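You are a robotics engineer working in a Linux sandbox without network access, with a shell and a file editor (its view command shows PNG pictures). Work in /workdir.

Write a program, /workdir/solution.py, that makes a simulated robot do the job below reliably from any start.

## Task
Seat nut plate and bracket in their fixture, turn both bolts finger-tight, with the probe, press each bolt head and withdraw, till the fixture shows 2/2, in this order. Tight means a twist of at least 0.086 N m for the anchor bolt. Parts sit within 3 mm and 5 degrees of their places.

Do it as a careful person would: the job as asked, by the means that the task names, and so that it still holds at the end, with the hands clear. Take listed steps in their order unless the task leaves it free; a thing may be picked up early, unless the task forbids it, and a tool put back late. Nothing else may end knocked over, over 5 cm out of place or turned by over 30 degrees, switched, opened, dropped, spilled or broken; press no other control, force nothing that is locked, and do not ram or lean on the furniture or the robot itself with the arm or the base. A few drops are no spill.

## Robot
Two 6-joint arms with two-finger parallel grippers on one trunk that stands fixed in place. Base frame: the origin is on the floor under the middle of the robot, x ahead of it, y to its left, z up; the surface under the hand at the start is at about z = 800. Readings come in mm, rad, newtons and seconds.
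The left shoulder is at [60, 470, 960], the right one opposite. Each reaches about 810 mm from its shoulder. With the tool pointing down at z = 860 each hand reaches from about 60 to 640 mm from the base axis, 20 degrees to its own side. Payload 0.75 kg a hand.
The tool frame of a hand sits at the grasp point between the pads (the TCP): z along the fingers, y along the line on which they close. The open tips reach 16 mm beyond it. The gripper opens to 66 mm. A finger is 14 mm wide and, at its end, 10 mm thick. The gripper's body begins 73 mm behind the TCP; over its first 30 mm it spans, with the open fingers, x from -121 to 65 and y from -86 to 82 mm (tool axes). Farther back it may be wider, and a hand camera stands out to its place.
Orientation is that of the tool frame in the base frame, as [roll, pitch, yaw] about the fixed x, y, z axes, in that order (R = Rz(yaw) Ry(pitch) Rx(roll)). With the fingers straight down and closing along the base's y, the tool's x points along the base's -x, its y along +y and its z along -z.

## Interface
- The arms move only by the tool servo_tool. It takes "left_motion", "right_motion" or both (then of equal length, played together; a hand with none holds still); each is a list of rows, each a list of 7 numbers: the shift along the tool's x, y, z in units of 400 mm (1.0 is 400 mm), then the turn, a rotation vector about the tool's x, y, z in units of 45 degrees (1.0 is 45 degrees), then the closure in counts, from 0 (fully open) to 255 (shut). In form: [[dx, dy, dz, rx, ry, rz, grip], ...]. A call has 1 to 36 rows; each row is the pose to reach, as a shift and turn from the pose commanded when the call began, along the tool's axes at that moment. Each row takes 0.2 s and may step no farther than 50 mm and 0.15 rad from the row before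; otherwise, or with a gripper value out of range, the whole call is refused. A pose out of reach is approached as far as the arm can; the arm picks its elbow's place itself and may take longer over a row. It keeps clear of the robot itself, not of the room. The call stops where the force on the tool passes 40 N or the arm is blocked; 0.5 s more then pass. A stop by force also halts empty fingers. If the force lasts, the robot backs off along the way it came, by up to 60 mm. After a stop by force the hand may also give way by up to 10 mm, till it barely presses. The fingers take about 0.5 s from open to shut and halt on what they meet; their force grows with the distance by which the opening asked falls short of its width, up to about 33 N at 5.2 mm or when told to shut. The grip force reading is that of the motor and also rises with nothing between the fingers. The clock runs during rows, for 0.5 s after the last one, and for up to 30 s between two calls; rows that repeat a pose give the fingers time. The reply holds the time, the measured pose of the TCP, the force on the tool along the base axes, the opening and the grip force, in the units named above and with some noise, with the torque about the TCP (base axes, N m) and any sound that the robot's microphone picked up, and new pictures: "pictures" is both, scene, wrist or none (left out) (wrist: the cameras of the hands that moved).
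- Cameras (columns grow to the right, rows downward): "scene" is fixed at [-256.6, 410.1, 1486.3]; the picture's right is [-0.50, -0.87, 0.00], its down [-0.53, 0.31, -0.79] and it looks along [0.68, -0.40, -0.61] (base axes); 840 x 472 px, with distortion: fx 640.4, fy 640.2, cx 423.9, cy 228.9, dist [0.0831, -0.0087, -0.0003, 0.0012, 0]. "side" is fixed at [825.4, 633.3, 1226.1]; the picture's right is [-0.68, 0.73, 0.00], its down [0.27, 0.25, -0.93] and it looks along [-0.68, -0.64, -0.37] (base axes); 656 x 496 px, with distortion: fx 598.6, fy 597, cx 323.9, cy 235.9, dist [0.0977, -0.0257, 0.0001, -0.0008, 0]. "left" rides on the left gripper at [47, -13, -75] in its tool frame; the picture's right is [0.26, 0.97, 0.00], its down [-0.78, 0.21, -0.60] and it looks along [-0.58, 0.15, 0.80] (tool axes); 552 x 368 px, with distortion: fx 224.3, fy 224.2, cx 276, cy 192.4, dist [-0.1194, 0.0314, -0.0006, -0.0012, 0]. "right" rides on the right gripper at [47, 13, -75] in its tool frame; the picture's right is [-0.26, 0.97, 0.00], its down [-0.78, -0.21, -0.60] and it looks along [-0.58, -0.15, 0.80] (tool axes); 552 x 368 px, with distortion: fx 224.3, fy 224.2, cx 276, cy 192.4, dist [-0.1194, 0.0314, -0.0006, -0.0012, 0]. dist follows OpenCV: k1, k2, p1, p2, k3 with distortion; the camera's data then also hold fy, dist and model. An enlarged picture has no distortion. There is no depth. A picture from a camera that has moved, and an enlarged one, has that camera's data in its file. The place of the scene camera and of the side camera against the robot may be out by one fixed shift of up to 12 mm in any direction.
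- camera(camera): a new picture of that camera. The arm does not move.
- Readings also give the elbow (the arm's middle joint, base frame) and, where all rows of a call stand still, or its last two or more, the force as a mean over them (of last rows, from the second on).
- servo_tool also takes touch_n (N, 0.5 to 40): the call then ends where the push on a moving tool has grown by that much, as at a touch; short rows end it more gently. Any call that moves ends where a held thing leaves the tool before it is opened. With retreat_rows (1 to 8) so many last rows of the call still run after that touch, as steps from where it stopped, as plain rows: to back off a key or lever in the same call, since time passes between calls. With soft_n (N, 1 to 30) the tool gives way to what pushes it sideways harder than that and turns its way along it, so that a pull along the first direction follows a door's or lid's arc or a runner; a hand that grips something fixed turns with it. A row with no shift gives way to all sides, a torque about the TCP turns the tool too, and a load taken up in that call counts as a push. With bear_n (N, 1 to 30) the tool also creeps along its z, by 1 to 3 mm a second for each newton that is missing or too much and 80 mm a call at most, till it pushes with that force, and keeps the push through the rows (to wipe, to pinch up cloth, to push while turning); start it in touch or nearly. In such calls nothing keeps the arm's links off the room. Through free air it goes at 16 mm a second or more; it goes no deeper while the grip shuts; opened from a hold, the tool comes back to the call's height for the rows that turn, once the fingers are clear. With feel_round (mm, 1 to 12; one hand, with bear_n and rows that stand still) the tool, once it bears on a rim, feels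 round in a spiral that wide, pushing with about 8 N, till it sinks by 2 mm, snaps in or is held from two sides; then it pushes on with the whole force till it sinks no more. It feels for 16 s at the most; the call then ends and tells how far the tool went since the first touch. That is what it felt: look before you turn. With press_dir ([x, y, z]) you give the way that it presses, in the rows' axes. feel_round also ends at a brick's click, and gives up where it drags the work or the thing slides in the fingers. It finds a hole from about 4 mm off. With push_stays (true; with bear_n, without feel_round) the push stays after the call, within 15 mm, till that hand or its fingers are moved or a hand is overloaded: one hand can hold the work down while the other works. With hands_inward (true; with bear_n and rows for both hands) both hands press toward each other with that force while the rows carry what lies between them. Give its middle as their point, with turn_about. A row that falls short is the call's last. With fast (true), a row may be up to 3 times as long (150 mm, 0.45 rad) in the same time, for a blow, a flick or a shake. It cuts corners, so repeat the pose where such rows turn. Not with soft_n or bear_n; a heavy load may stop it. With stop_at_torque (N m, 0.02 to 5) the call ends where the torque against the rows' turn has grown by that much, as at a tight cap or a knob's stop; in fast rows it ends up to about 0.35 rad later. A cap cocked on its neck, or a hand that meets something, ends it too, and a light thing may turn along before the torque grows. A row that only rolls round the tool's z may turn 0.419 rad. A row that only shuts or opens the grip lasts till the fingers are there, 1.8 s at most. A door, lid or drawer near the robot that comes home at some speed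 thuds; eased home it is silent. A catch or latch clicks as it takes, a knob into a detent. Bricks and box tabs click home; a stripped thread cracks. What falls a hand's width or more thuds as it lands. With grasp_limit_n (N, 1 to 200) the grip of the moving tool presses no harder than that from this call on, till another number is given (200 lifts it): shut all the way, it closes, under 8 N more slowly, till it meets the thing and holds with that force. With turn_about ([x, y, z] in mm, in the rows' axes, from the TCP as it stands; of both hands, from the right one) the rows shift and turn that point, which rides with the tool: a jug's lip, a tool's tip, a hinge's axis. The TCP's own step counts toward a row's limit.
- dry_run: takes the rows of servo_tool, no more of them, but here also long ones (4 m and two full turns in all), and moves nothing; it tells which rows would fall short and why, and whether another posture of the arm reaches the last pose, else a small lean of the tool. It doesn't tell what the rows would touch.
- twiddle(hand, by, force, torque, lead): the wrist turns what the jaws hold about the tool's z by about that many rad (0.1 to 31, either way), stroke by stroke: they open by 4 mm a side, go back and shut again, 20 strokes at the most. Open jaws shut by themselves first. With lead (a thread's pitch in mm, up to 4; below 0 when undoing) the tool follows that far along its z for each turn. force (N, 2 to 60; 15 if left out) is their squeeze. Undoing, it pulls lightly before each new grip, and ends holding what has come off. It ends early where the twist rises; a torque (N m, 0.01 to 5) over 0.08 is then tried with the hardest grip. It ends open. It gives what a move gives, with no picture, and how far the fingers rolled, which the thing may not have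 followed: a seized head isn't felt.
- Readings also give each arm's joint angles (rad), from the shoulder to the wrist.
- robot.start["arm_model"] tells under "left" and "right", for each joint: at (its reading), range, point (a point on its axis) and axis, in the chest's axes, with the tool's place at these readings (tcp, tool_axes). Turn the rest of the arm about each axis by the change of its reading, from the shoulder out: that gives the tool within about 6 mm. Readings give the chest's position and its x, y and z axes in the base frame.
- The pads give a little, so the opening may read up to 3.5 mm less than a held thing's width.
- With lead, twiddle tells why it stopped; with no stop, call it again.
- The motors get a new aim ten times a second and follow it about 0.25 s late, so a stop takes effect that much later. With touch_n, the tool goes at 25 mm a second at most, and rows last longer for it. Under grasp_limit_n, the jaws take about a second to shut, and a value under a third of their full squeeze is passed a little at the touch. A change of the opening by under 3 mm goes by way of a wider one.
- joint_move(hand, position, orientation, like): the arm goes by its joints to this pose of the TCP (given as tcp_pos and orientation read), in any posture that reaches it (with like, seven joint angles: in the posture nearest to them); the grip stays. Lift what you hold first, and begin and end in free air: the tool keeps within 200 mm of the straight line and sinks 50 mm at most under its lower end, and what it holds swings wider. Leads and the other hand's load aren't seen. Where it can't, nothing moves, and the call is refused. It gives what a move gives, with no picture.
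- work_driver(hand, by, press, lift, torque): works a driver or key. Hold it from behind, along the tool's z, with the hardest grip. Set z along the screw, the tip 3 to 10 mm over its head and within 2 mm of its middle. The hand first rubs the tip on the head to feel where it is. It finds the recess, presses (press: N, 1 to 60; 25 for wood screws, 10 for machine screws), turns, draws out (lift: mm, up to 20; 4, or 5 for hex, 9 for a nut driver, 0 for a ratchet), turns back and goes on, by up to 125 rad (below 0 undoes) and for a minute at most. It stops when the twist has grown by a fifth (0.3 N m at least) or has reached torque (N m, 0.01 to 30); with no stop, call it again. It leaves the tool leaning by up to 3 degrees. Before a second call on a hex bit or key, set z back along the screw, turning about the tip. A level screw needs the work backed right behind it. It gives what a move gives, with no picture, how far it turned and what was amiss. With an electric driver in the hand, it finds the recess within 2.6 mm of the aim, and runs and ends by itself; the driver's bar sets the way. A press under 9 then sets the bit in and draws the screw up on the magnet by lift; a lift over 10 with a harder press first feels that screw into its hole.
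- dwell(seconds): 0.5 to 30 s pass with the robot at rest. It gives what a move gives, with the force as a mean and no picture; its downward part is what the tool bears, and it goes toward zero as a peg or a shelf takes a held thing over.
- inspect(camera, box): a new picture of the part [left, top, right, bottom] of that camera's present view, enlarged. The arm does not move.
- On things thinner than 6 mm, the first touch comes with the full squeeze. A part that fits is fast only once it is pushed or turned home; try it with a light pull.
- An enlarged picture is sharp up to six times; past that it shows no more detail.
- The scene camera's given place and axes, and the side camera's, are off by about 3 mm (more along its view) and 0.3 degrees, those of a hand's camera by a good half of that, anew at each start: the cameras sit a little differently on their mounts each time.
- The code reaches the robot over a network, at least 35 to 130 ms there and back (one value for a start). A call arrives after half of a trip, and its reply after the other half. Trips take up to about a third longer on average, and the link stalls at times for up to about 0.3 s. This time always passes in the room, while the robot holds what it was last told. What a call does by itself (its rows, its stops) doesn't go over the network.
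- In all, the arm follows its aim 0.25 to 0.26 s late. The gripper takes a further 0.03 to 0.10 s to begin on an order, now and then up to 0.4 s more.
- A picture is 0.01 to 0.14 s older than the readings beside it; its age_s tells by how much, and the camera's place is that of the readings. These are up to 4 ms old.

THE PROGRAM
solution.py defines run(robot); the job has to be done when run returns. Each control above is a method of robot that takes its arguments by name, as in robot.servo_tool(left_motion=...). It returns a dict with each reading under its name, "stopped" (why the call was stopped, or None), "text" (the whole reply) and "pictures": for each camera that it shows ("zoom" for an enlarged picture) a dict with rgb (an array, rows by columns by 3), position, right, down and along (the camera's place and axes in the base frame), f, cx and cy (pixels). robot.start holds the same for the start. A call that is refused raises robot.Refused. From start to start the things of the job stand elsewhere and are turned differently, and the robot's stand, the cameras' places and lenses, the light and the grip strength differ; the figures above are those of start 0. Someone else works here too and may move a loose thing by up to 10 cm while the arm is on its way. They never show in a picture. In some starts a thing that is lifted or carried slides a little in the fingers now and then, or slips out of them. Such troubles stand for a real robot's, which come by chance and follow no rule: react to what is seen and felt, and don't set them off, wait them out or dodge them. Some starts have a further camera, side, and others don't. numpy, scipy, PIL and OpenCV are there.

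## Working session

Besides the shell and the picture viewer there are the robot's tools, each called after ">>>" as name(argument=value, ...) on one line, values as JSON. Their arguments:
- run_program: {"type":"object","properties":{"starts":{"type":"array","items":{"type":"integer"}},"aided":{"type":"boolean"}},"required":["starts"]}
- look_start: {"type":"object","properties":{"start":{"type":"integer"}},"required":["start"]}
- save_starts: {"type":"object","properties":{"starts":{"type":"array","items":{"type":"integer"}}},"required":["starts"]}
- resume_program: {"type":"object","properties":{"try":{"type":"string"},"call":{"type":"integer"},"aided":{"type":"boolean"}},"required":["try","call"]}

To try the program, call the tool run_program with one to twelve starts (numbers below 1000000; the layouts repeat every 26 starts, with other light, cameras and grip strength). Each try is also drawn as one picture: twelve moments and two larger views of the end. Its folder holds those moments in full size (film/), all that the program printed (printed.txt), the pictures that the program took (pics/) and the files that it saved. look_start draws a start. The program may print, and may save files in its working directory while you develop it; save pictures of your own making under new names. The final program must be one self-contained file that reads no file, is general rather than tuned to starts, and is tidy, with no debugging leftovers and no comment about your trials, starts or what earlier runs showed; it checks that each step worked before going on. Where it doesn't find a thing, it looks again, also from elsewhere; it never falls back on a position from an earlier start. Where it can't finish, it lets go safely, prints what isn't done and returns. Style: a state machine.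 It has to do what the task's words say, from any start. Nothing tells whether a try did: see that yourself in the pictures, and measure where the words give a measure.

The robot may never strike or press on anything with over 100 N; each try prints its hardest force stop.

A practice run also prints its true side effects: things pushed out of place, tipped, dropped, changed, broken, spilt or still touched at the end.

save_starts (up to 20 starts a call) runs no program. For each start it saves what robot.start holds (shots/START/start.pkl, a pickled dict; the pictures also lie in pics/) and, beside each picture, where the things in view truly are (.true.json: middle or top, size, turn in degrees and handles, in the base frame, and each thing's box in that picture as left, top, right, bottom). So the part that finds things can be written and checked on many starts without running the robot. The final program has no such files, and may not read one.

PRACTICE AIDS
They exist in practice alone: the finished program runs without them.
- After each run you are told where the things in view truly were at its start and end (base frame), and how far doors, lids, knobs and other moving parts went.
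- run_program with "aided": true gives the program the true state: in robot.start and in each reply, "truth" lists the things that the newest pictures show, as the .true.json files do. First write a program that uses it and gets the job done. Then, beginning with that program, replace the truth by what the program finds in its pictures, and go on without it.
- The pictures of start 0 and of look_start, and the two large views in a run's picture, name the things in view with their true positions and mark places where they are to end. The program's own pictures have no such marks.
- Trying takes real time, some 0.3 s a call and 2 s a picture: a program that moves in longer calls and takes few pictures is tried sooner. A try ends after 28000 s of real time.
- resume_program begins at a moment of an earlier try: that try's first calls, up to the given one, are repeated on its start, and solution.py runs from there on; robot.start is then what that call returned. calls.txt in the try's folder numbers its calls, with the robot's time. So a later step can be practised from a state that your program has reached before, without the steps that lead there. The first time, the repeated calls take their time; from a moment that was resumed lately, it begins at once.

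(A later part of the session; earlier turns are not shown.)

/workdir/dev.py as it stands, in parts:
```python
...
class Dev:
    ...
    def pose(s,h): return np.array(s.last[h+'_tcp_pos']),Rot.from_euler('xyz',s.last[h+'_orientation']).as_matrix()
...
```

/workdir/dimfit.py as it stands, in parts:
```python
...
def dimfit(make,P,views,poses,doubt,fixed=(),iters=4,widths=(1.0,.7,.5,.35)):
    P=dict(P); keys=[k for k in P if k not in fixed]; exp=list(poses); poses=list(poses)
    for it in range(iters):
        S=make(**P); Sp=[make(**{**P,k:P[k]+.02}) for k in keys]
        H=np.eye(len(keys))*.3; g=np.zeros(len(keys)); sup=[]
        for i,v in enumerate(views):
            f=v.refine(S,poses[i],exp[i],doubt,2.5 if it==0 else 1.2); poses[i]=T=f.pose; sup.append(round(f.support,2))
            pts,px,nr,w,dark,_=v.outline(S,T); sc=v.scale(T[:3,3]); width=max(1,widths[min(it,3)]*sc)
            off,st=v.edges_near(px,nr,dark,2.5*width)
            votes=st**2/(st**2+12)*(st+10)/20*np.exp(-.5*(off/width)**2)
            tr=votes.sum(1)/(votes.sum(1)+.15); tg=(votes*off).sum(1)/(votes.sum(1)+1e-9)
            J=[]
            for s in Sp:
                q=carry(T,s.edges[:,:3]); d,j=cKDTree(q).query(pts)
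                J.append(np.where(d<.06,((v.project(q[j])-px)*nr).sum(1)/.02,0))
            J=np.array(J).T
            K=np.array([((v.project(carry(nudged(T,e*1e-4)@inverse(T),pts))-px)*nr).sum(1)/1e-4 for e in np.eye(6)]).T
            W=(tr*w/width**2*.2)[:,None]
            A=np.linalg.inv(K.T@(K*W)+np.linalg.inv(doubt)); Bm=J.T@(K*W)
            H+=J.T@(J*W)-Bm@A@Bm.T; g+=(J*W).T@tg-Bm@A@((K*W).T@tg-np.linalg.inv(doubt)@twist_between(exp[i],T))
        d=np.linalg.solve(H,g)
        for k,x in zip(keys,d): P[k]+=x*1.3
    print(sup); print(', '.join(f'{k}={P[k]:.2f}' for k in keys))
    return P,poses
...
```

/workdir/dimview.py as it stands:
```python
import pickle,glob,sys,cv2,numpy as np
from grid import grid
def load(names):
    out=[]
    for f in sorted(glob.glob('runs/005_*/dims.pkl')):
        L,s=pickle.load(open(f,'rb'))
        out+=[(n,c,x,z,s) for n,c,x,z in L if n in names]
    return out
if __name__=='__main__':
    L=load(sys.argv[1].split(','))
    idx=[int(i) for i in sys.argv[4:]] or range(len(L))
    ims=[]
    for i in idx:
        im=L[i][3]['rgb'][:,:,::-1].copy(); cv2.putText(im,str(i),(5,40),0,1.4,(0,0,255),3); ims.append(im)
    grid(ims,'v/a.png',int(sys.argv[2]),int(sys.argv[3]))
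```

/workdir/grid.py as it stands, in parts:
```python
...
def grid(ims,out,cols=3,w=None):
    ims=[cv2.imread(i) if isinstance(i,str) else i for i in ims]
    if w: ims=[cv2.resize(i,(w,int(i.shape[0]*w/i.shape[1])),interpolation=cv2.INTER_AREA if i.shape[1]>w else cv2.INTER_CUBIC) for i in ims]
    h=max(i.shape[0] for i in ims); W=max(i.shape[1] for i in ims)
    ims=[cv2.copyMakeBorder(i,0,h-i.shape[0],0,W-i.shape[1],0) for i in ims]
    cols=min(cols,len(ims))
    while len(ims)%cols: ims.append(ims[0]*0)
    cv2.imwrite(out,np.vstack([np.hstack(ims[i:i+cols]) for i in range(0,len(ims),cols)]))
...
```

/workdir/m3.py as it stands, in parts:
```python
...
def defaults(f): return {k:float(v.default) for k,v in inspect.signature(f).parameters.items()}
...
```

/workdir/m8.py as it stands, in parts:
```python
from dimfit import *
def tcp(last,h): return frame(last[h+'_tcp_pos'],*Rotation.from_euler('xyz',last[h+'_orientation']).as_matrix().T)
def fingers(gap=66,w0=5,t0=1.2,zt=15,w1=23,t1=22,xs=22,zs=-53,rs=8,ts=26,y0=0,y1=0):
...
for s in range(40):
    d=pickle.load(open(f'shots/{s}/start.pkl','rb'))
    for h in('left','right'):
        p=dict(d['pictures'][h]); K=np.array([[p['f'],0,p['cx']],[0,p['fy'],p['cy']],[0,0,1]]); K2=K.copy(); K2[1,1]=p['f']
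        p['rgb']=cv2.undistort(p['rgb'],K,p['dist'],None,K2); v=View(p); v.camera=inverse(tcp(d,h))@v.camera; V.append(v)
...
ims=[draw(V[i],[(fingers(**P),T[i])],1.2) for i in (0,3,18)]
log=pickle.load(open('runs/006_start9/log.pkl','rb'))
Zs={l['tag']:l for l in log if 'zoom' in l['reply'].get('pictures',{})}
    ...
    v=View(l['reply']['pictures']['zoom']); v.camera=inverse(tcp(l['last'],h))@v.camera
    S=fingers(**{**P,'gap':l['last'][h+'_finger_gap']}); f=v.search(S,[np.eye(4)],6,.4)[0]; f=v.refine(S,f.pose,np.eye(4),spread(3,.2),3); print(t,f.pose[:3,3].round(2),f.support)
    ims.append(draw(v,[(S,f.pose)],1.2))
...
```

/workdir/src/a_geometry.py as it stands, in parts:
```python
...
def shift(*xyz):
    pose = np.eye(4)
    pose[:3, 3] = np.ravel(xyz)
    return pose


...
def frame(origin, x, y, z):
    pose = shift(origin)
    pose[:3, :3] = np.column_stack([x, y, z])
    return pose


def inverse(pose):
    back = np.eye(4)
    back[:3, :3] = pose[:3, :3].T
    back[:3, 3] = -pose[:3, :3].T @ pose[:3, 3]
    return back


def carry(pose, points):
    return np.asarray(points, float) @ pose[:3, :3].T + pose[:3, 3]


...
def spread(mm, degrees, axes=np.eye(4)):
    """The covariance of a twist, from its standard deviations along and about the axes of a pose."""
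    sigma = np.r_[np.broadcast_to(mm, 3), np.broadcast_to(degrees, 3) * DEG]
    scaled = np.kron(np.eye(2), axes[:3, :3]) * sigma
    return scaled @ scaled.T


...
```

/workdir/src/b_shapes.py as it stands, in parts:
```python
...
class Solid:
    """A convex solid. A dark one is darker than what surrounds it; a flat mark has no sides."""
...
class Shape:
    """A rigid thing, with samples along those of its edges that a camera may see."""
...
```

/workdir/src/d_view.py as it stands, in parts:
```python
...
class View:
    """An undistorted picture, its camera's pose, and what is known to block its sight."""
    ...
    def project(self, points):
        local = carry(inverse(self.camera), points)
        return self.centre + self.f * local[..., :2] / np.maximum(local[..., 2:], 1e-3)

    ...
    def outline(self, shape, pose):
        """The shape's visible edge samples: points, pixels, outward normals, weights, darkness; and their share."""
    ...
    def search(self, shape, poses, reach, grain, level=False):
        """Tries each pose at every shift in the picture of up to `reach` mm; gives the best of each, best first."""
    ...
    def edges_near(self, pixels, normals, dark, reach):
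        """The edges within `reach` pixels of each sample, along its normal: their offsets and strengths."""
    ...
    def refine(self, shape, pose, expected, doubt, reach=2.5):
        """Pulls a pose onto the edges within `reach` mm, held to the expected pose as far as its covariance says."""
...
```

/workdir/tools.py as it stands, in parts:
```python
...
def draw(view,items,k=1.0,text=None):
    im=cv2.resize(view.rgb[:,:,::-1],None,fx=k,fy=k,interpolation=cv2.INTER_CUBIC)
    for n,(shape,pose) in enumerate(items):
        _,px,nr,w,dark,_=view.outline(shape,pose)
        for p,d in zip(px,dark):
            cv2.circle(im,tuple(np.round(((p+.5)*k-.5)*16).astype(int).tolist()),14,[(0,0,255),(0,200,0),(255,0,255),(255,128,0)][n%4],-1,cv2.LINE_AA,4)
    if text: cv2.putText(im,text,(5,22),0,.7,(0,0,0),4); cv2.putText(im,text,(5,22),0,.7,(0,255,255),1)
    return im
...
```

View /workdir/v/a.png

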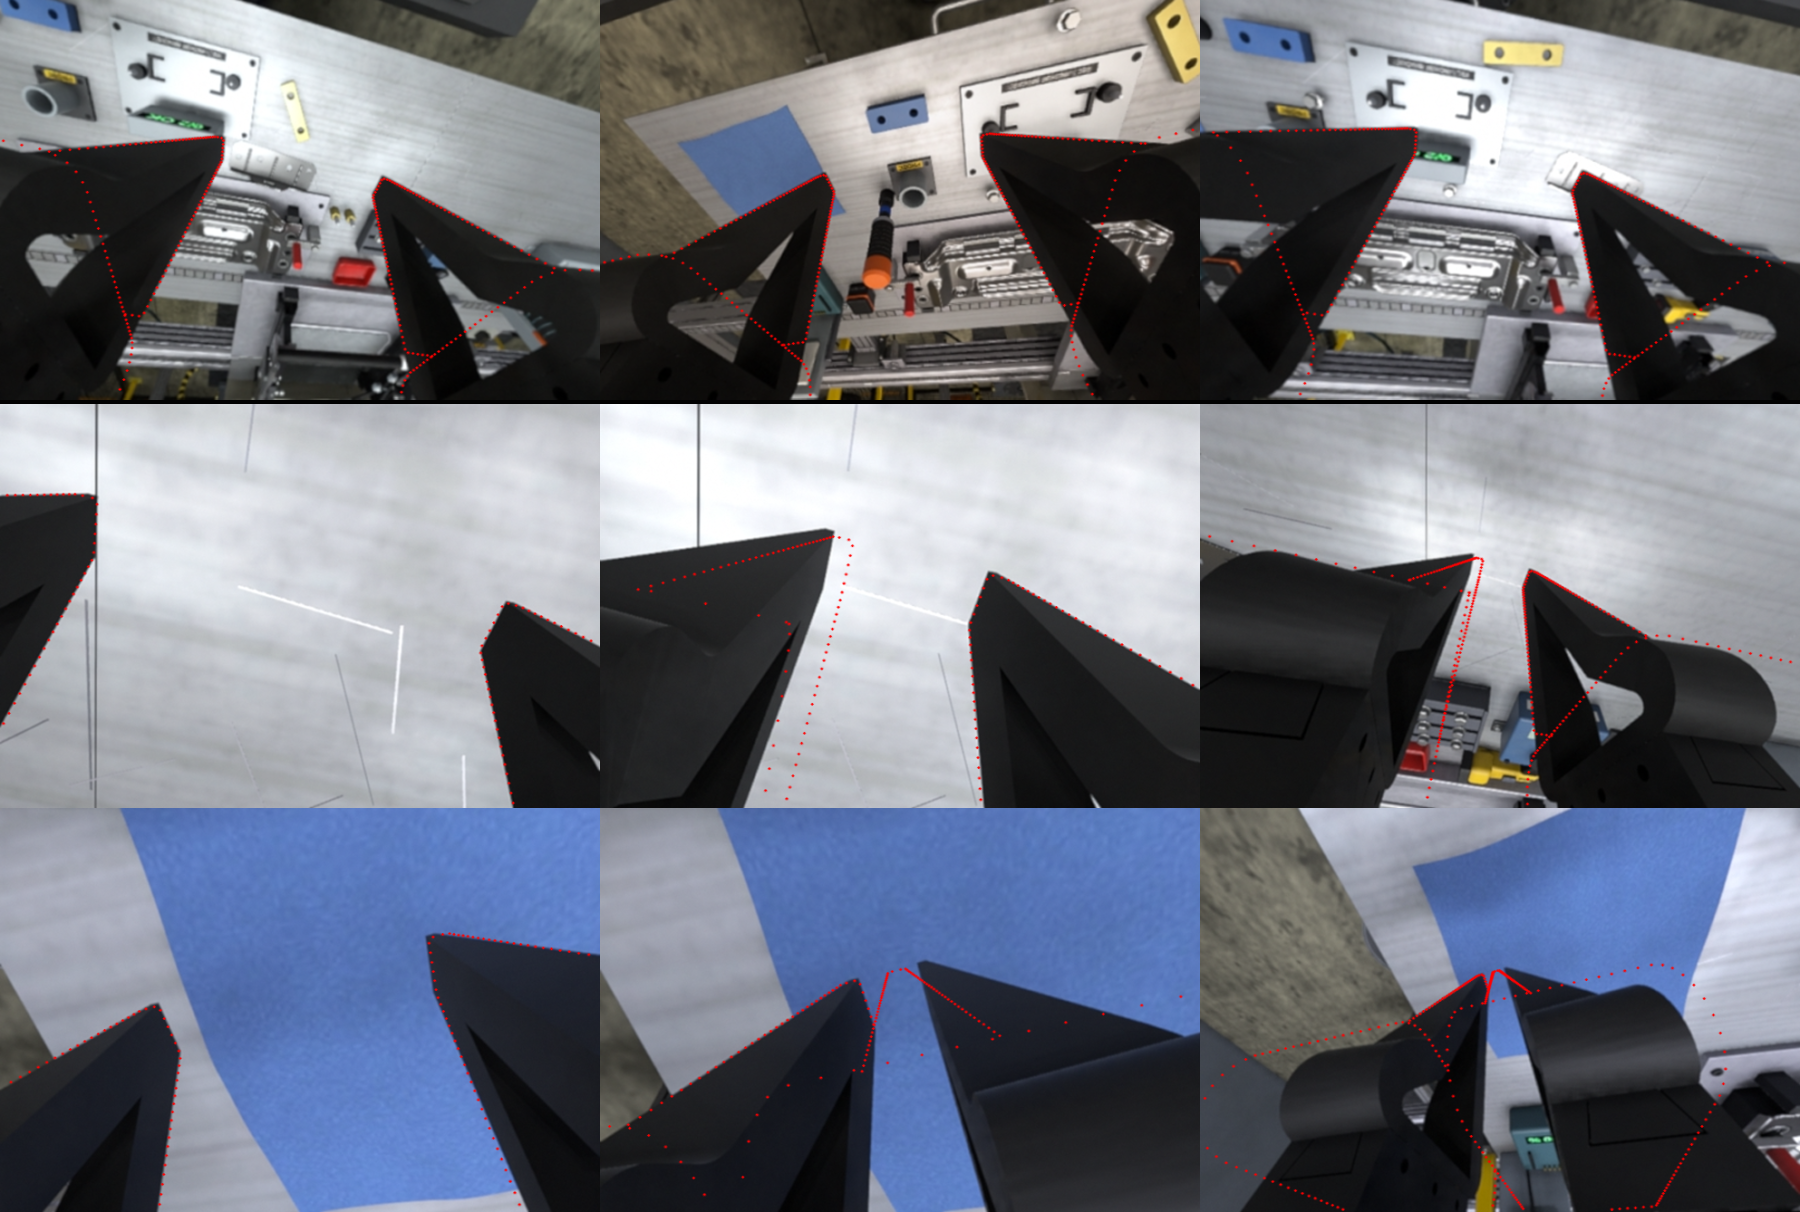

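```bash
cd /workdir; cat > m9.py <<'E'
from dimfit import *
from scipy.optimize import least_squares
def tcp(last,h): return frame(last[h+'_tcp_pos'],*Rotation.from_euler('xyz',last[h+'_orientation']).as_matrix().T)
log=pickle.load(open('runs/006_start9/log.pkl','rb'))
Zs={l['tag']:l for l in log if 'zoom' in l['reply'].get('pictures',{})}
def tv(l,h):
    v=View(l['reply']['pictures']['zoom']); v.camera=inverse(tcp(l['last'],h))@v.camera; return v
v=tv(Zs['zleft0'],'left')
for obs in ([(-33.05,88,85),(-12.35,215,116),(33.05,466,182),(12.35,357,155),(0,288,136)],[(-33.05,88,140),(-12.35,205,165),(33.05,443,228),(12.35,340,203)]):
    r=least_squares(lambda p:np.ravel([v.project([p[0],y+p[1]+np.sign(y)*p[3],p[2]])-[a,b] for y,a,b in obs]),[5,0,15,0]); print(r.x.round(2),r.fun.round(1))
def fingers(gap=66,xa=11,xb=1,t0=1.2,zt=13,xc=26,xd=-15,t1=22,xs=22,zs=-53,rs=8,ts=24,y0=0,y1=0):
    s=[]
    for g in(1,-1):
        s.append(Solid([(x,g*(gap/2+y),z) for xx,ys,z in(((xa,xb),(y0,t0),zt),((xc,xd),(y1,t1),-45)) for x in xx for y in ys],dark=True,creases=False))
        s.append(Solid([(x,g*(gap/2+y),zs+rs*np.sin(a)) for y in(y1,ts) for a in np.linspace(-1.5,1.5,9) for x in (xs+rs*np.cos(a),0)],dark=True,creases=False))
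    return Shape(s,1.5)
from m3 import defaults
P=defaults(fingers); del P['gap']
D=[]
for s in (4,9,22):
    log=pickle.load(open(f'runs/006_start{s}/log.pkl','rb'))
    for h in('left','right'):
        D.append([(tv(l,h),l['last'][h+'_finger_gap']) for l in log if 'zoom' in l['reply'].get('pictures',{}) and h in l['tag']])
O=np.array([[0,0,0.]]*6)
for k,d in enumerate(D):
    v,g=d[1]; S=fingers(g,**P); f=v.search(S,[np.eye(4)],7,.4)[0]; O[k]=v.refine(S,f.pose,np.eye(4),spread(2,.05),3).pose[:3,3]
keys=list(P); print(O.round(1))
for it,wd in enumerate((2,2,1.5,1.2,1,.7,.5,.4,.3,.3)):
    n=len(keys); H=np.eye(n+18)*.05; b=np.zeros(n+18); b[n:]=-O.ravel()*.05; cache={}
    for k,d in enumerate(D):
        for v,g in d:
            gk=round(g/5)
            if gk not in cache: cache[gk]=(g,fingers(g,**P),[fingers(g,**{**P,q:P[q]+.02}) for q in keys])
            g0,S,Sp=cache[gk]; T=shift(O[k])
            pts,px,nr,w,dark,_=v.outline(S,T); keep=pts[:,2]>-62; pts,px,nr,w,dark=[a[keep] for a in(pts,px,nr,w,dark)]
            width=max(1,wd*v.f/100); off,st=v.edges_near(px,nr,dark,2.5*width)
            votes=st**2/(st**2+400)*(st+10)/20*np.exp(-.5*(off/width)**2)
            tr=votes.sum(1)/(votes.sum(1)+.3); tg=(votes*off).sum(1)/(votes.sum(1)+1e-9)
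            J=np.zeros((len(pts),n+18))
            for j,s in enumerate(Sp):
                q=carry(T,s.edges[:,:3]); dd,i=cKDTree(q).query(pts); J[:,j]=np.where(dd<.06,((v.project(q[i])-px)*nr).sum(1)/.02,0)
            for j in range(3): J[:,n+3*k+j]=((v.project(pts+.02*np.eye(3)[j])-px)*nr).sum(1)/.02
            W=(tr*w/width**2*.2)[:,None]; H+=J.T@(J*W); b+=(J*W).T@tg
    x=np.linalg.solve(H,b)
    for q,e in zip(keys,x): P[q]+=e
    O+=x[n:].reshape(6,3)
print(', '.join(f'{k}={P[k]:.2f}' for k in keys)); print(O.round(2),O.mean(0))
grid([draw(D[k][i][0],[(fingers(D[k][i][1],**P),shift(O[k]))],1.1) for k,i in((2,0),(2,4),(2,5),(3,1),(3,6),(3,7))],'v/a.png',3,600)
E
time python3 m9.py | cut -c1-300
```

```text
[10.51 -1.19 15.48  0.24] [ 0.1  0.9 -0.4  1.6  0.6 -1.1  0.4 -1.5 -0.6 -0.1]
[ 0.03 -0.81 17.14  0.56] [-0.7  1.  -0.4  3.7  0.2 -2.9  1.  -2.1]
[[-3.3  1.2  1.9]
 [-1.6  0.9  1.4]
 [ 0.  -1.4  1. ]
 [-2.8 -1.4  1. ]
 [-1.4  0.2  0.9]
 [-1.5  0.1  2.1]]
xa=19.98, xb=9.99, t0=-0.11, zt=5.97, xc=30.20, xd=-7.50, t1=23.37, xs=30.31, zs=-59.35, rs=8.69, ts=25.69, y0=0.99, y1=4.80
[[-12.25   1.23   9.64]
 [-10.73   0.85   9.53]
 [ -9.13  -1.71   8.78]
 [-12.22  -1.61   9.9 ]
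 [-10.32   0.05   8.11]
 [-10.16   0.27   9.29]] [-10.80307708  -0.15362587   9.21066073]
real	0m35.064s
user	0m33.711s
sys	0m1.513s
```

View /workdir/v/a.png

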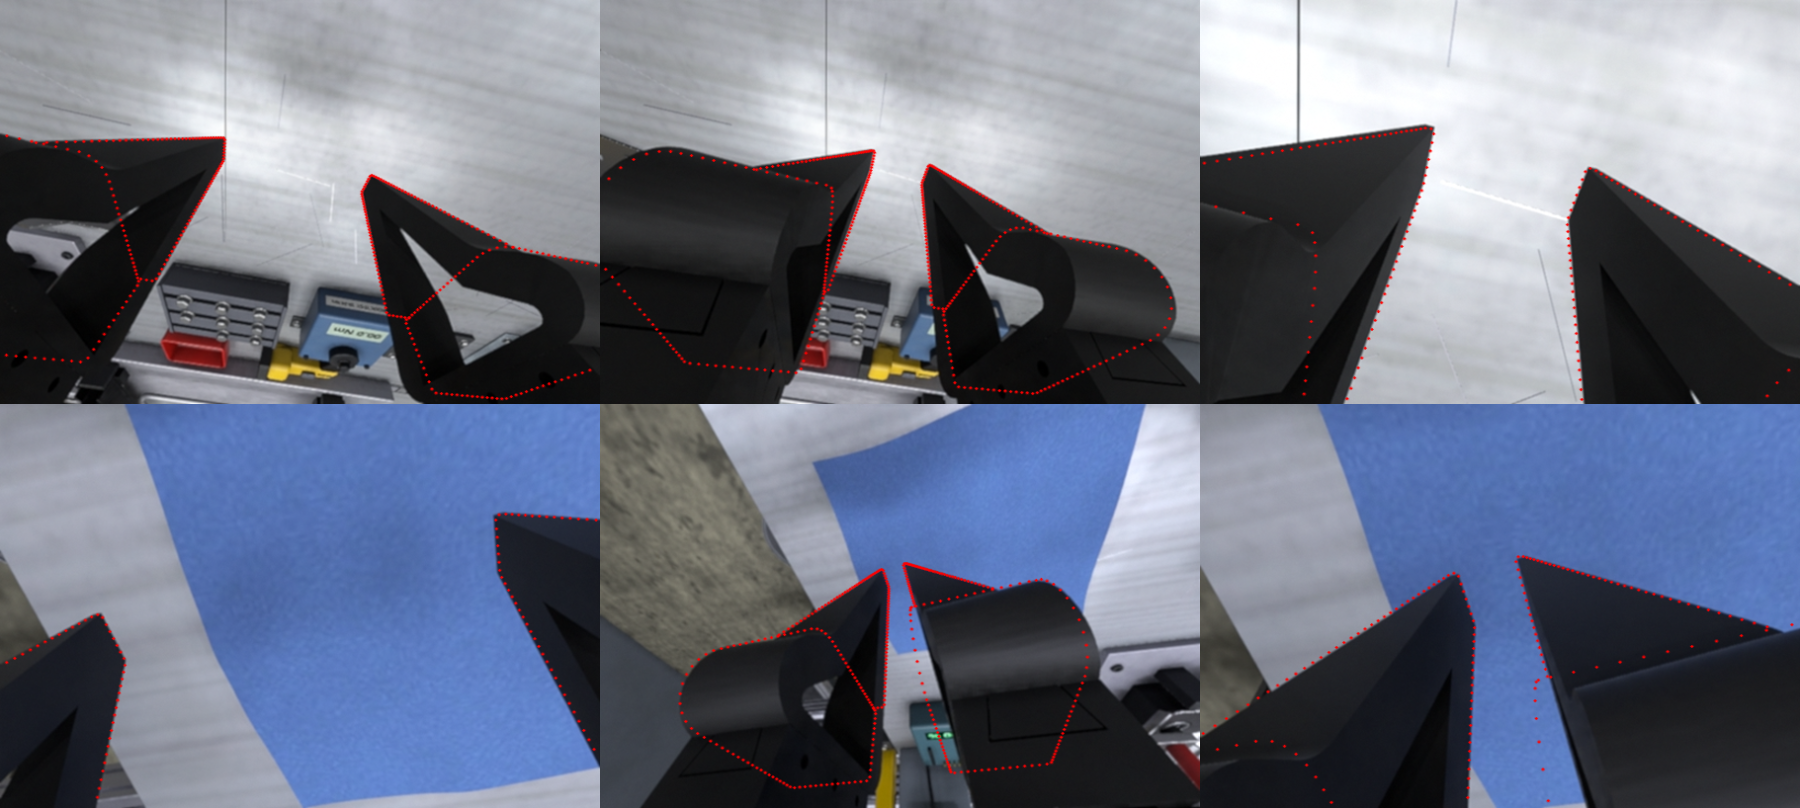

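```bash
cd /workdir; cat > m10.py <<'E'
from dimfit import *
def tcp(last,h): return frame(last[h+'_tcp_pos'],*Rotation.from_euler('xyz',last[h+'_orientation']).as_matrix().T)
def fingers(gap=66,xa=9.2,xb=-.8,t0=1.6,zt=15.2,xc=19.4,xd=-18.3,t1=23.4,xs=19.5,zs=-50,rs=8.7,ts=25.7,y0=.3,y1=4.8):
    s=[]
    for g in(1,-1):
        s.append(Solid([(x,g*(gap/2+y),z) for xx,ys,z in(((xa,xb),(y0,t0),zt),((xc,xd),(y1,t1),-36)) for x in xx for y in ys],dark=True,creases=False))
    return Shape(s,1.5)
from m3 import defaults
P=defaults(fingers); del P['gap']
D=[]
for s in (4,9,22):
    log=pickle.load(open(f'runs/006_start{s}/log.pkl','rb'))
    for h in('left','right'):
        d=[]
        for l in log:
            if 'zoom' in l['reply'].get('pictures',{}) and 'z'+h in l['tag'] and l['last'][h+'_finger_gap']>20:
                v=View(l['reply']['pictures']['zoom']); v.camera=inverse(tcp(l['last'],h))@v.camera; d.append((v,l['last'][h+'_finger_gap']))
        D.append(d)
O=np.zeros((6,3))
for k,d in enumerate(D):
    v,g=d[0]; S=fingers(g,**P); f=v.search(S,[np.eye(4)],7,.4)[0]; O[k]=v.refine(S,f.pose,np.eye(4),spread(2,.05),3).pose[:3,3]
keys=['xb','t0','xc','xd','t1','y0','y1']
for it,wd in enumerate((1,.7,.5,.4,.3,.3,.2,.2)):
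    n=len(keys); H=np.eye(n+18)*.05; b=np.zeros(n+18); cache={}
    for k,d in enumerate(D):
        for v,g in d:
            S,Sp=fingers(g,**P),[fingers(g,**{**P,q:P[q]+.02}) for q in keys]; T=shift(O[k])
            pts,px,nr,w,dark,_=v.outline(S,T); keep=pts[:,2]>-25; pts,px,nr,w,dark=[a[keep] for a in(pts,px,nr,w,dark)]
            width=max(1,wd*v.f/100); off,st=v.edges_near(px,nr,dark,2.5*width)
            votes=st**2/(st**2+400)*(st+10)/20*np.exp(-.5*(off/width)**2)
            tr=votes.sum(1)/(votes.sum(1)+.3); tg=(votes*off).sum(1)/(votes.sum(1)+1e-9)
            J=np.zeros((len(pts),n+18))
            for j,s in enumerate(Sp):
                q=carry(T,s.edges[:,:3]); dd,i=cKDTree(q).query(pts); J[:,j]=np.where(dd<.06,((v.project(q[i])-px)*nr).sum(1)/.02,0)
            for j in range(3): J[:,n+3*k+j]=((v.project(pts+.02*np.eye(3)[j])-px)*nr).sum(1)/.02
            W=(tr*w/width**2*.2)[:,None]; H+=J.T@(J*W); b+=(J*W).T@tg
    x=np.linalg.solve(H,b)
    for q,e in zip(keys,x): P[q]+=e
    O+=x[n:].reshape(6,3)
print(', '.join(f'{k}={P[k]:.2f}' for k in P)); print(O.round(2))
S=fingers(66,**P); o=[]
for s in range(40):
    d=pickle.load(open(f'shots/{s}/start.pkl','rb'))
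    for h in('left','right'):
        p=dict(d['pictures'][h]); K=np.array([[p['f'],0,p['cx']],[0,p['fy'],p['cy']],[0,0,1]]); K2=K.copy(); K2[1,1]=p['f']
        p['rgb']=cv2.undistort(p['rgb'],K,p['dist'],None,K2); v=View(p); v.camera=inverse(tcp(d,h))@v.camera
        f=v.search(S,[np.eye(4)],6,.4)[0]; f=v.refine(S,f.pose,np.eye(4),spread(3,.1),3); o.append(f.pose[:3,3])
o=np.array(o); print(o.mean(0),o.std(0),o[::2].mean(0),o[1::2].mean(0)); print(o[[8,9,18,19,44,45]].round(2))
E
time python3 m10.py | cut -c1-300
```

```text
xa=9.20, xb=-0.74, t0=1.70, zt=15.20, xc=19.35, xd=-18.85, t1=24.37, xs=19.50, zs=-50.00, rs=8.70, ts=25.70, y0=-0.01, y1=4.98
[[-1.89  1.36  1.03]
 [-0.25  0.81  0.56]
 [ 1.32 -1.5   0.58]
 [-1.73 -1.74  1.4 ]
 [ 0.16  0.24 -0.58]
 [ 0.02  0.07  1.05]]
[-0.5595334  -0.21571487  0.42289574] [1.51177935 1.10279116 1.70766713] [-0.49053583 -0.24964738  0.85514998] [-0.62853096 -0.18178236 -0.0093585 ]
[[-1.37  0.94  0.2 ]
 [ 0.12  1.19 -1.05]
 [ 1.27 -1.69 -0.7 ]
 [-1.6  -1.57  0.15]
 [ 0.2   0.05 -1.91]
 [ 0.68  0.05  0.02]]
real	0m34.998s
user	0m33.028s
sys	0m2.288s
```

```bash
cd /workdir && ls && cat src/a_geometry.py src/b_shapes.py
```

```text
dev.py
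dimfit.py
dimview.py
grid.py
m1.py
m10.py
m2.py
m3.py
m4.py
m5.py
m6.py
m7.py
m8.py
m9.py
mont.py
pics
prog.py
reach.py
runs
shots
solution.py
src
start0
summ.py
tools.py
v
import itertools

import cv2
import numpy as np
from scipy.spatial import ConvexHull
from scipy.spatial.transform import Rotation

DEG = np.pi / 180
X, Y, Z = np.eye(3)


# ---------------------------------------------------------------- geometry (mm, rad, 4 x 4 poses)

def shift(*xyz):
    pose = np.eye(4)
    pose[:3, 3] = np.ravel(xyz)
    return pose


def turn(vector):
    pose = np.eye(4)
    pose[:3, :3] = cv2.Rodrigues(np.asarray(vector, float))[0]
    return pose


def frame(origin, x, y, z):
    pose = shift(origin)
    pose[:3, :3] = np.column_stack([x, y, z])
    return pose


def inverse(pose):
    back = np.eye(4)
    back[:3, :3] = pose[:3, :3].T
    back[:3, 3] = -pose[:3, :3].T @ pose[:3, 3]
    return back


def carry(pose, points):
    return np.asarray(points, float) @ pose[:3, :3].T + pose[:3, 3]


def unit(v):
    return v / np.maximum(np.linalg.norm(v, axis=-1, keepdims=True), 1e-9)


def length(v):
    return float(np.linalg.norm(v))


def rotation_vector(pose):
    return Rotation.from_matrix(pose[:3, :3]).as_rotvec()


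def nudged(pose, twist):
    """The pose, shifted by twist[:3] and turned about its own origin by twist[3:], both in the outer axes."""
    moved = turn(twist[3:]) @ pose
    moved[:3, 3] = pose[:3, 3] + twist[:3]
    return moved


def twist_between(start, end):
    return np.r_[end[:3, 3] - start[:3, 3], rotation_vector(end @ inverse(start))]


def cross_matrix(v):
    return np.array([[0, -v[2], v[1]], [v[2], 0, -v[0]], [-v[1], v[0], 0]])


def lever(arm):
    """Maps a twist about one point to the same motion about a point that lies `arm` from it."""
    matrix = np.eye(6)
    matrix[:3, 3:] = -cross_matrix(arm)
    return matrix


def spread(mm, degrees, axes=np.eye(4)):
    """The covariance of a twist, from its standard deviations along and about the axes of a pose."""
    sigma = np.r_[np.broadcast_to(mm, 3), np.broadcast_to(degrees, 3) * DEG]
    scaled = np.kron(np.eye(2), axes[:3, :3]) * sigma
    return scaled @ scaled.T


def wrapped(angle, period=2 * np.pi):
    return (angle + period / 2) % period - period / 2


# ---------------------------------------------------------------- shapes made of convex solids

class Solid:
    """A convex solid. A dark one is darker than what surrounds it; a flat mark has no sides."""

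    def __init__(self, corners, dark=False, mark=False, creases=True):
        self.corners = np.asarray(corners, float)
        self.dark, self.mark, self.creases = dark, mark, creases
        self.hull = ConvexHull(self.corners)
        self.planes = np.unique(self.hull.equations.round(5), axis=0)

    def distance(self, points):
        """A lower bound of each point's distance from the solid; below 0 inside it."""
        return (points @ self.planes[:, :3].T + self.planes[:, 3]).max(axis=1)

    def hides(self, eye, points, margin=-0.15):
        at_eye = self.planes[:, :3] @ eye + self.planes[:, 3] - margin
        at_point = points @ self.planes[:, :3].T + self.planes[:, 3] - margin
        with np.errstate(divide='ignore', invalid='ignore'):
            share = at_eye / (at_eye - at_point)
        enters = np.where((at_eye > 0) & (at_point <= 0), share, 0).max(axis=1)
        leaves = np.where((at_eye <= 0) & (at_point > 0), share, 1).min(axis=1)
        return (enters < leaves) & ~((at_eye > 0) & (at_point > 0)).any(axis=1)

    def edge_samples(self, step):
        """Rows of point, tangent, the two faces' normals, length, is a crease, is dark."""
        rows, normals = [], self.hull.equations[:, :3]
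        for face, others in enumerate(self.hull.neighbors):
            for other in others[others > face]:
                bend = normals[face] @ normals[other]
                a, b = self.corners[np.intersect1d(self.hull.simplices[face], self.hull.simplices[other])]
                if bend > 0.9998 or length(b - a) < 0.3:
                    continue
                count = max(1, round(length(b - a) / step))
                for share in (np.arange(count) + 0.5) / count:
                    rows.append(np.r_[a + share * (b - a), unit(b - a), normals[face], normals[other],
                                      length(b - a) / count, self.creases and bend < 0.8, self.dark])
        return np.array(rows)


def box(x, y, z, **kind):
    return Solid(list(itertools.product(sorted(x), sorted(y), sorted(z))), **kind)


def prism(outline, z, **kind):
    return Solid([(x, y, level) for x, y in outline for level in z], **kind)


def lathe(profile, at=(0, 0), sides=28, **kind):
    """A solid of revolution from (radius, height) pairs."""
    angles = np.arange(sides) * 2 * np.pi / sides
    return Solid([(at[0] + r * np.cos(a), at[1] + r * np.sin(a), z) for r, z in profile for a in angles], **kind)


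def disc(radius, z, at=(0, 0), **kind):
    return lathe([(radius, z - 0.05), (radius, z + 0.05)], at, sides=16, mark=True, **kind)


def rounded(half_x, half_y, radius):
    arc = np.linspace(0, np.pi / 2, 4)
    return [(sx * (half_x - radius + radius * np.cos(a)), sy * (half_y - radius + radius * np.sin(a)))
            for sx in (-1, 1) for sy in (-1, 1) for a in arc]


class Shape:
    """A rigid thing, with samples along those of its edges that a camera may see."""

    def __init__(self, solids, step):
        self.solids = [solid for solid in solids if not solid.mark]
        self.corners = np.vstack([solid.corners for solid in self.solids])
        self.middle = (self.corners.min(axis=0) + self.corners.max(axis=0)) / 2
        kept = []
        for solid in solids:
            rows = solid.edge_samples(step)
            point, first, second = rows[:, :3], rows[:, 6:9], rows[:, 9:12]
            others = [other for other in self.solids if other is not solid]
            if solid.mark:
                rows = rows[~self.covers(others, point + 0.3 * (first + second))]
            elif others:
                a, b, both = (self.covers(others, point + 0.2 * v) for v in (first - second, second - first, first + second))
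                rows = rows[~((a | b) & ~both | a & b)]
            kept.append(rows)
        self.edges = np.vstack(kept)

    @staticmethod
    def covers(solids, points):
        return np.any([solid.distance(points) < 0 for solid in solids], axis=0)

    def hides(self, eye, points, margin=-0.15):
        return np.any([solid.hides(eye, points, margin) for solid in self.solids], axis=0)

    def distance(self, points):
        return np.min([solid.distance(points) for solid in self.solids], axis=0)

    def visible_edges(self, eye):
        """Points, tangents, outward directions, lengths and darkness of the edges that face the eye."""
        edges = self.edges
        sight = eye - edges[:, :3]
        first, second = (edges[:, 6:9] * sight).sum(axis=1) > 0, (edges[:, 9:12] * sight).sum(axis=1) > 0
        outline = first != second
        keep = outline | first & second & (edges[:, 13] > 0)
        keep[keep] = ~self.hides(eye, edges[keep, :3])
        edges = edges[keep]
        return edges[:, :3], edges[:, 3:6], edges[:, 6:9] + edges[:, 9:12], edges[:, 12], edges[:, 14] * outline[keep]
```

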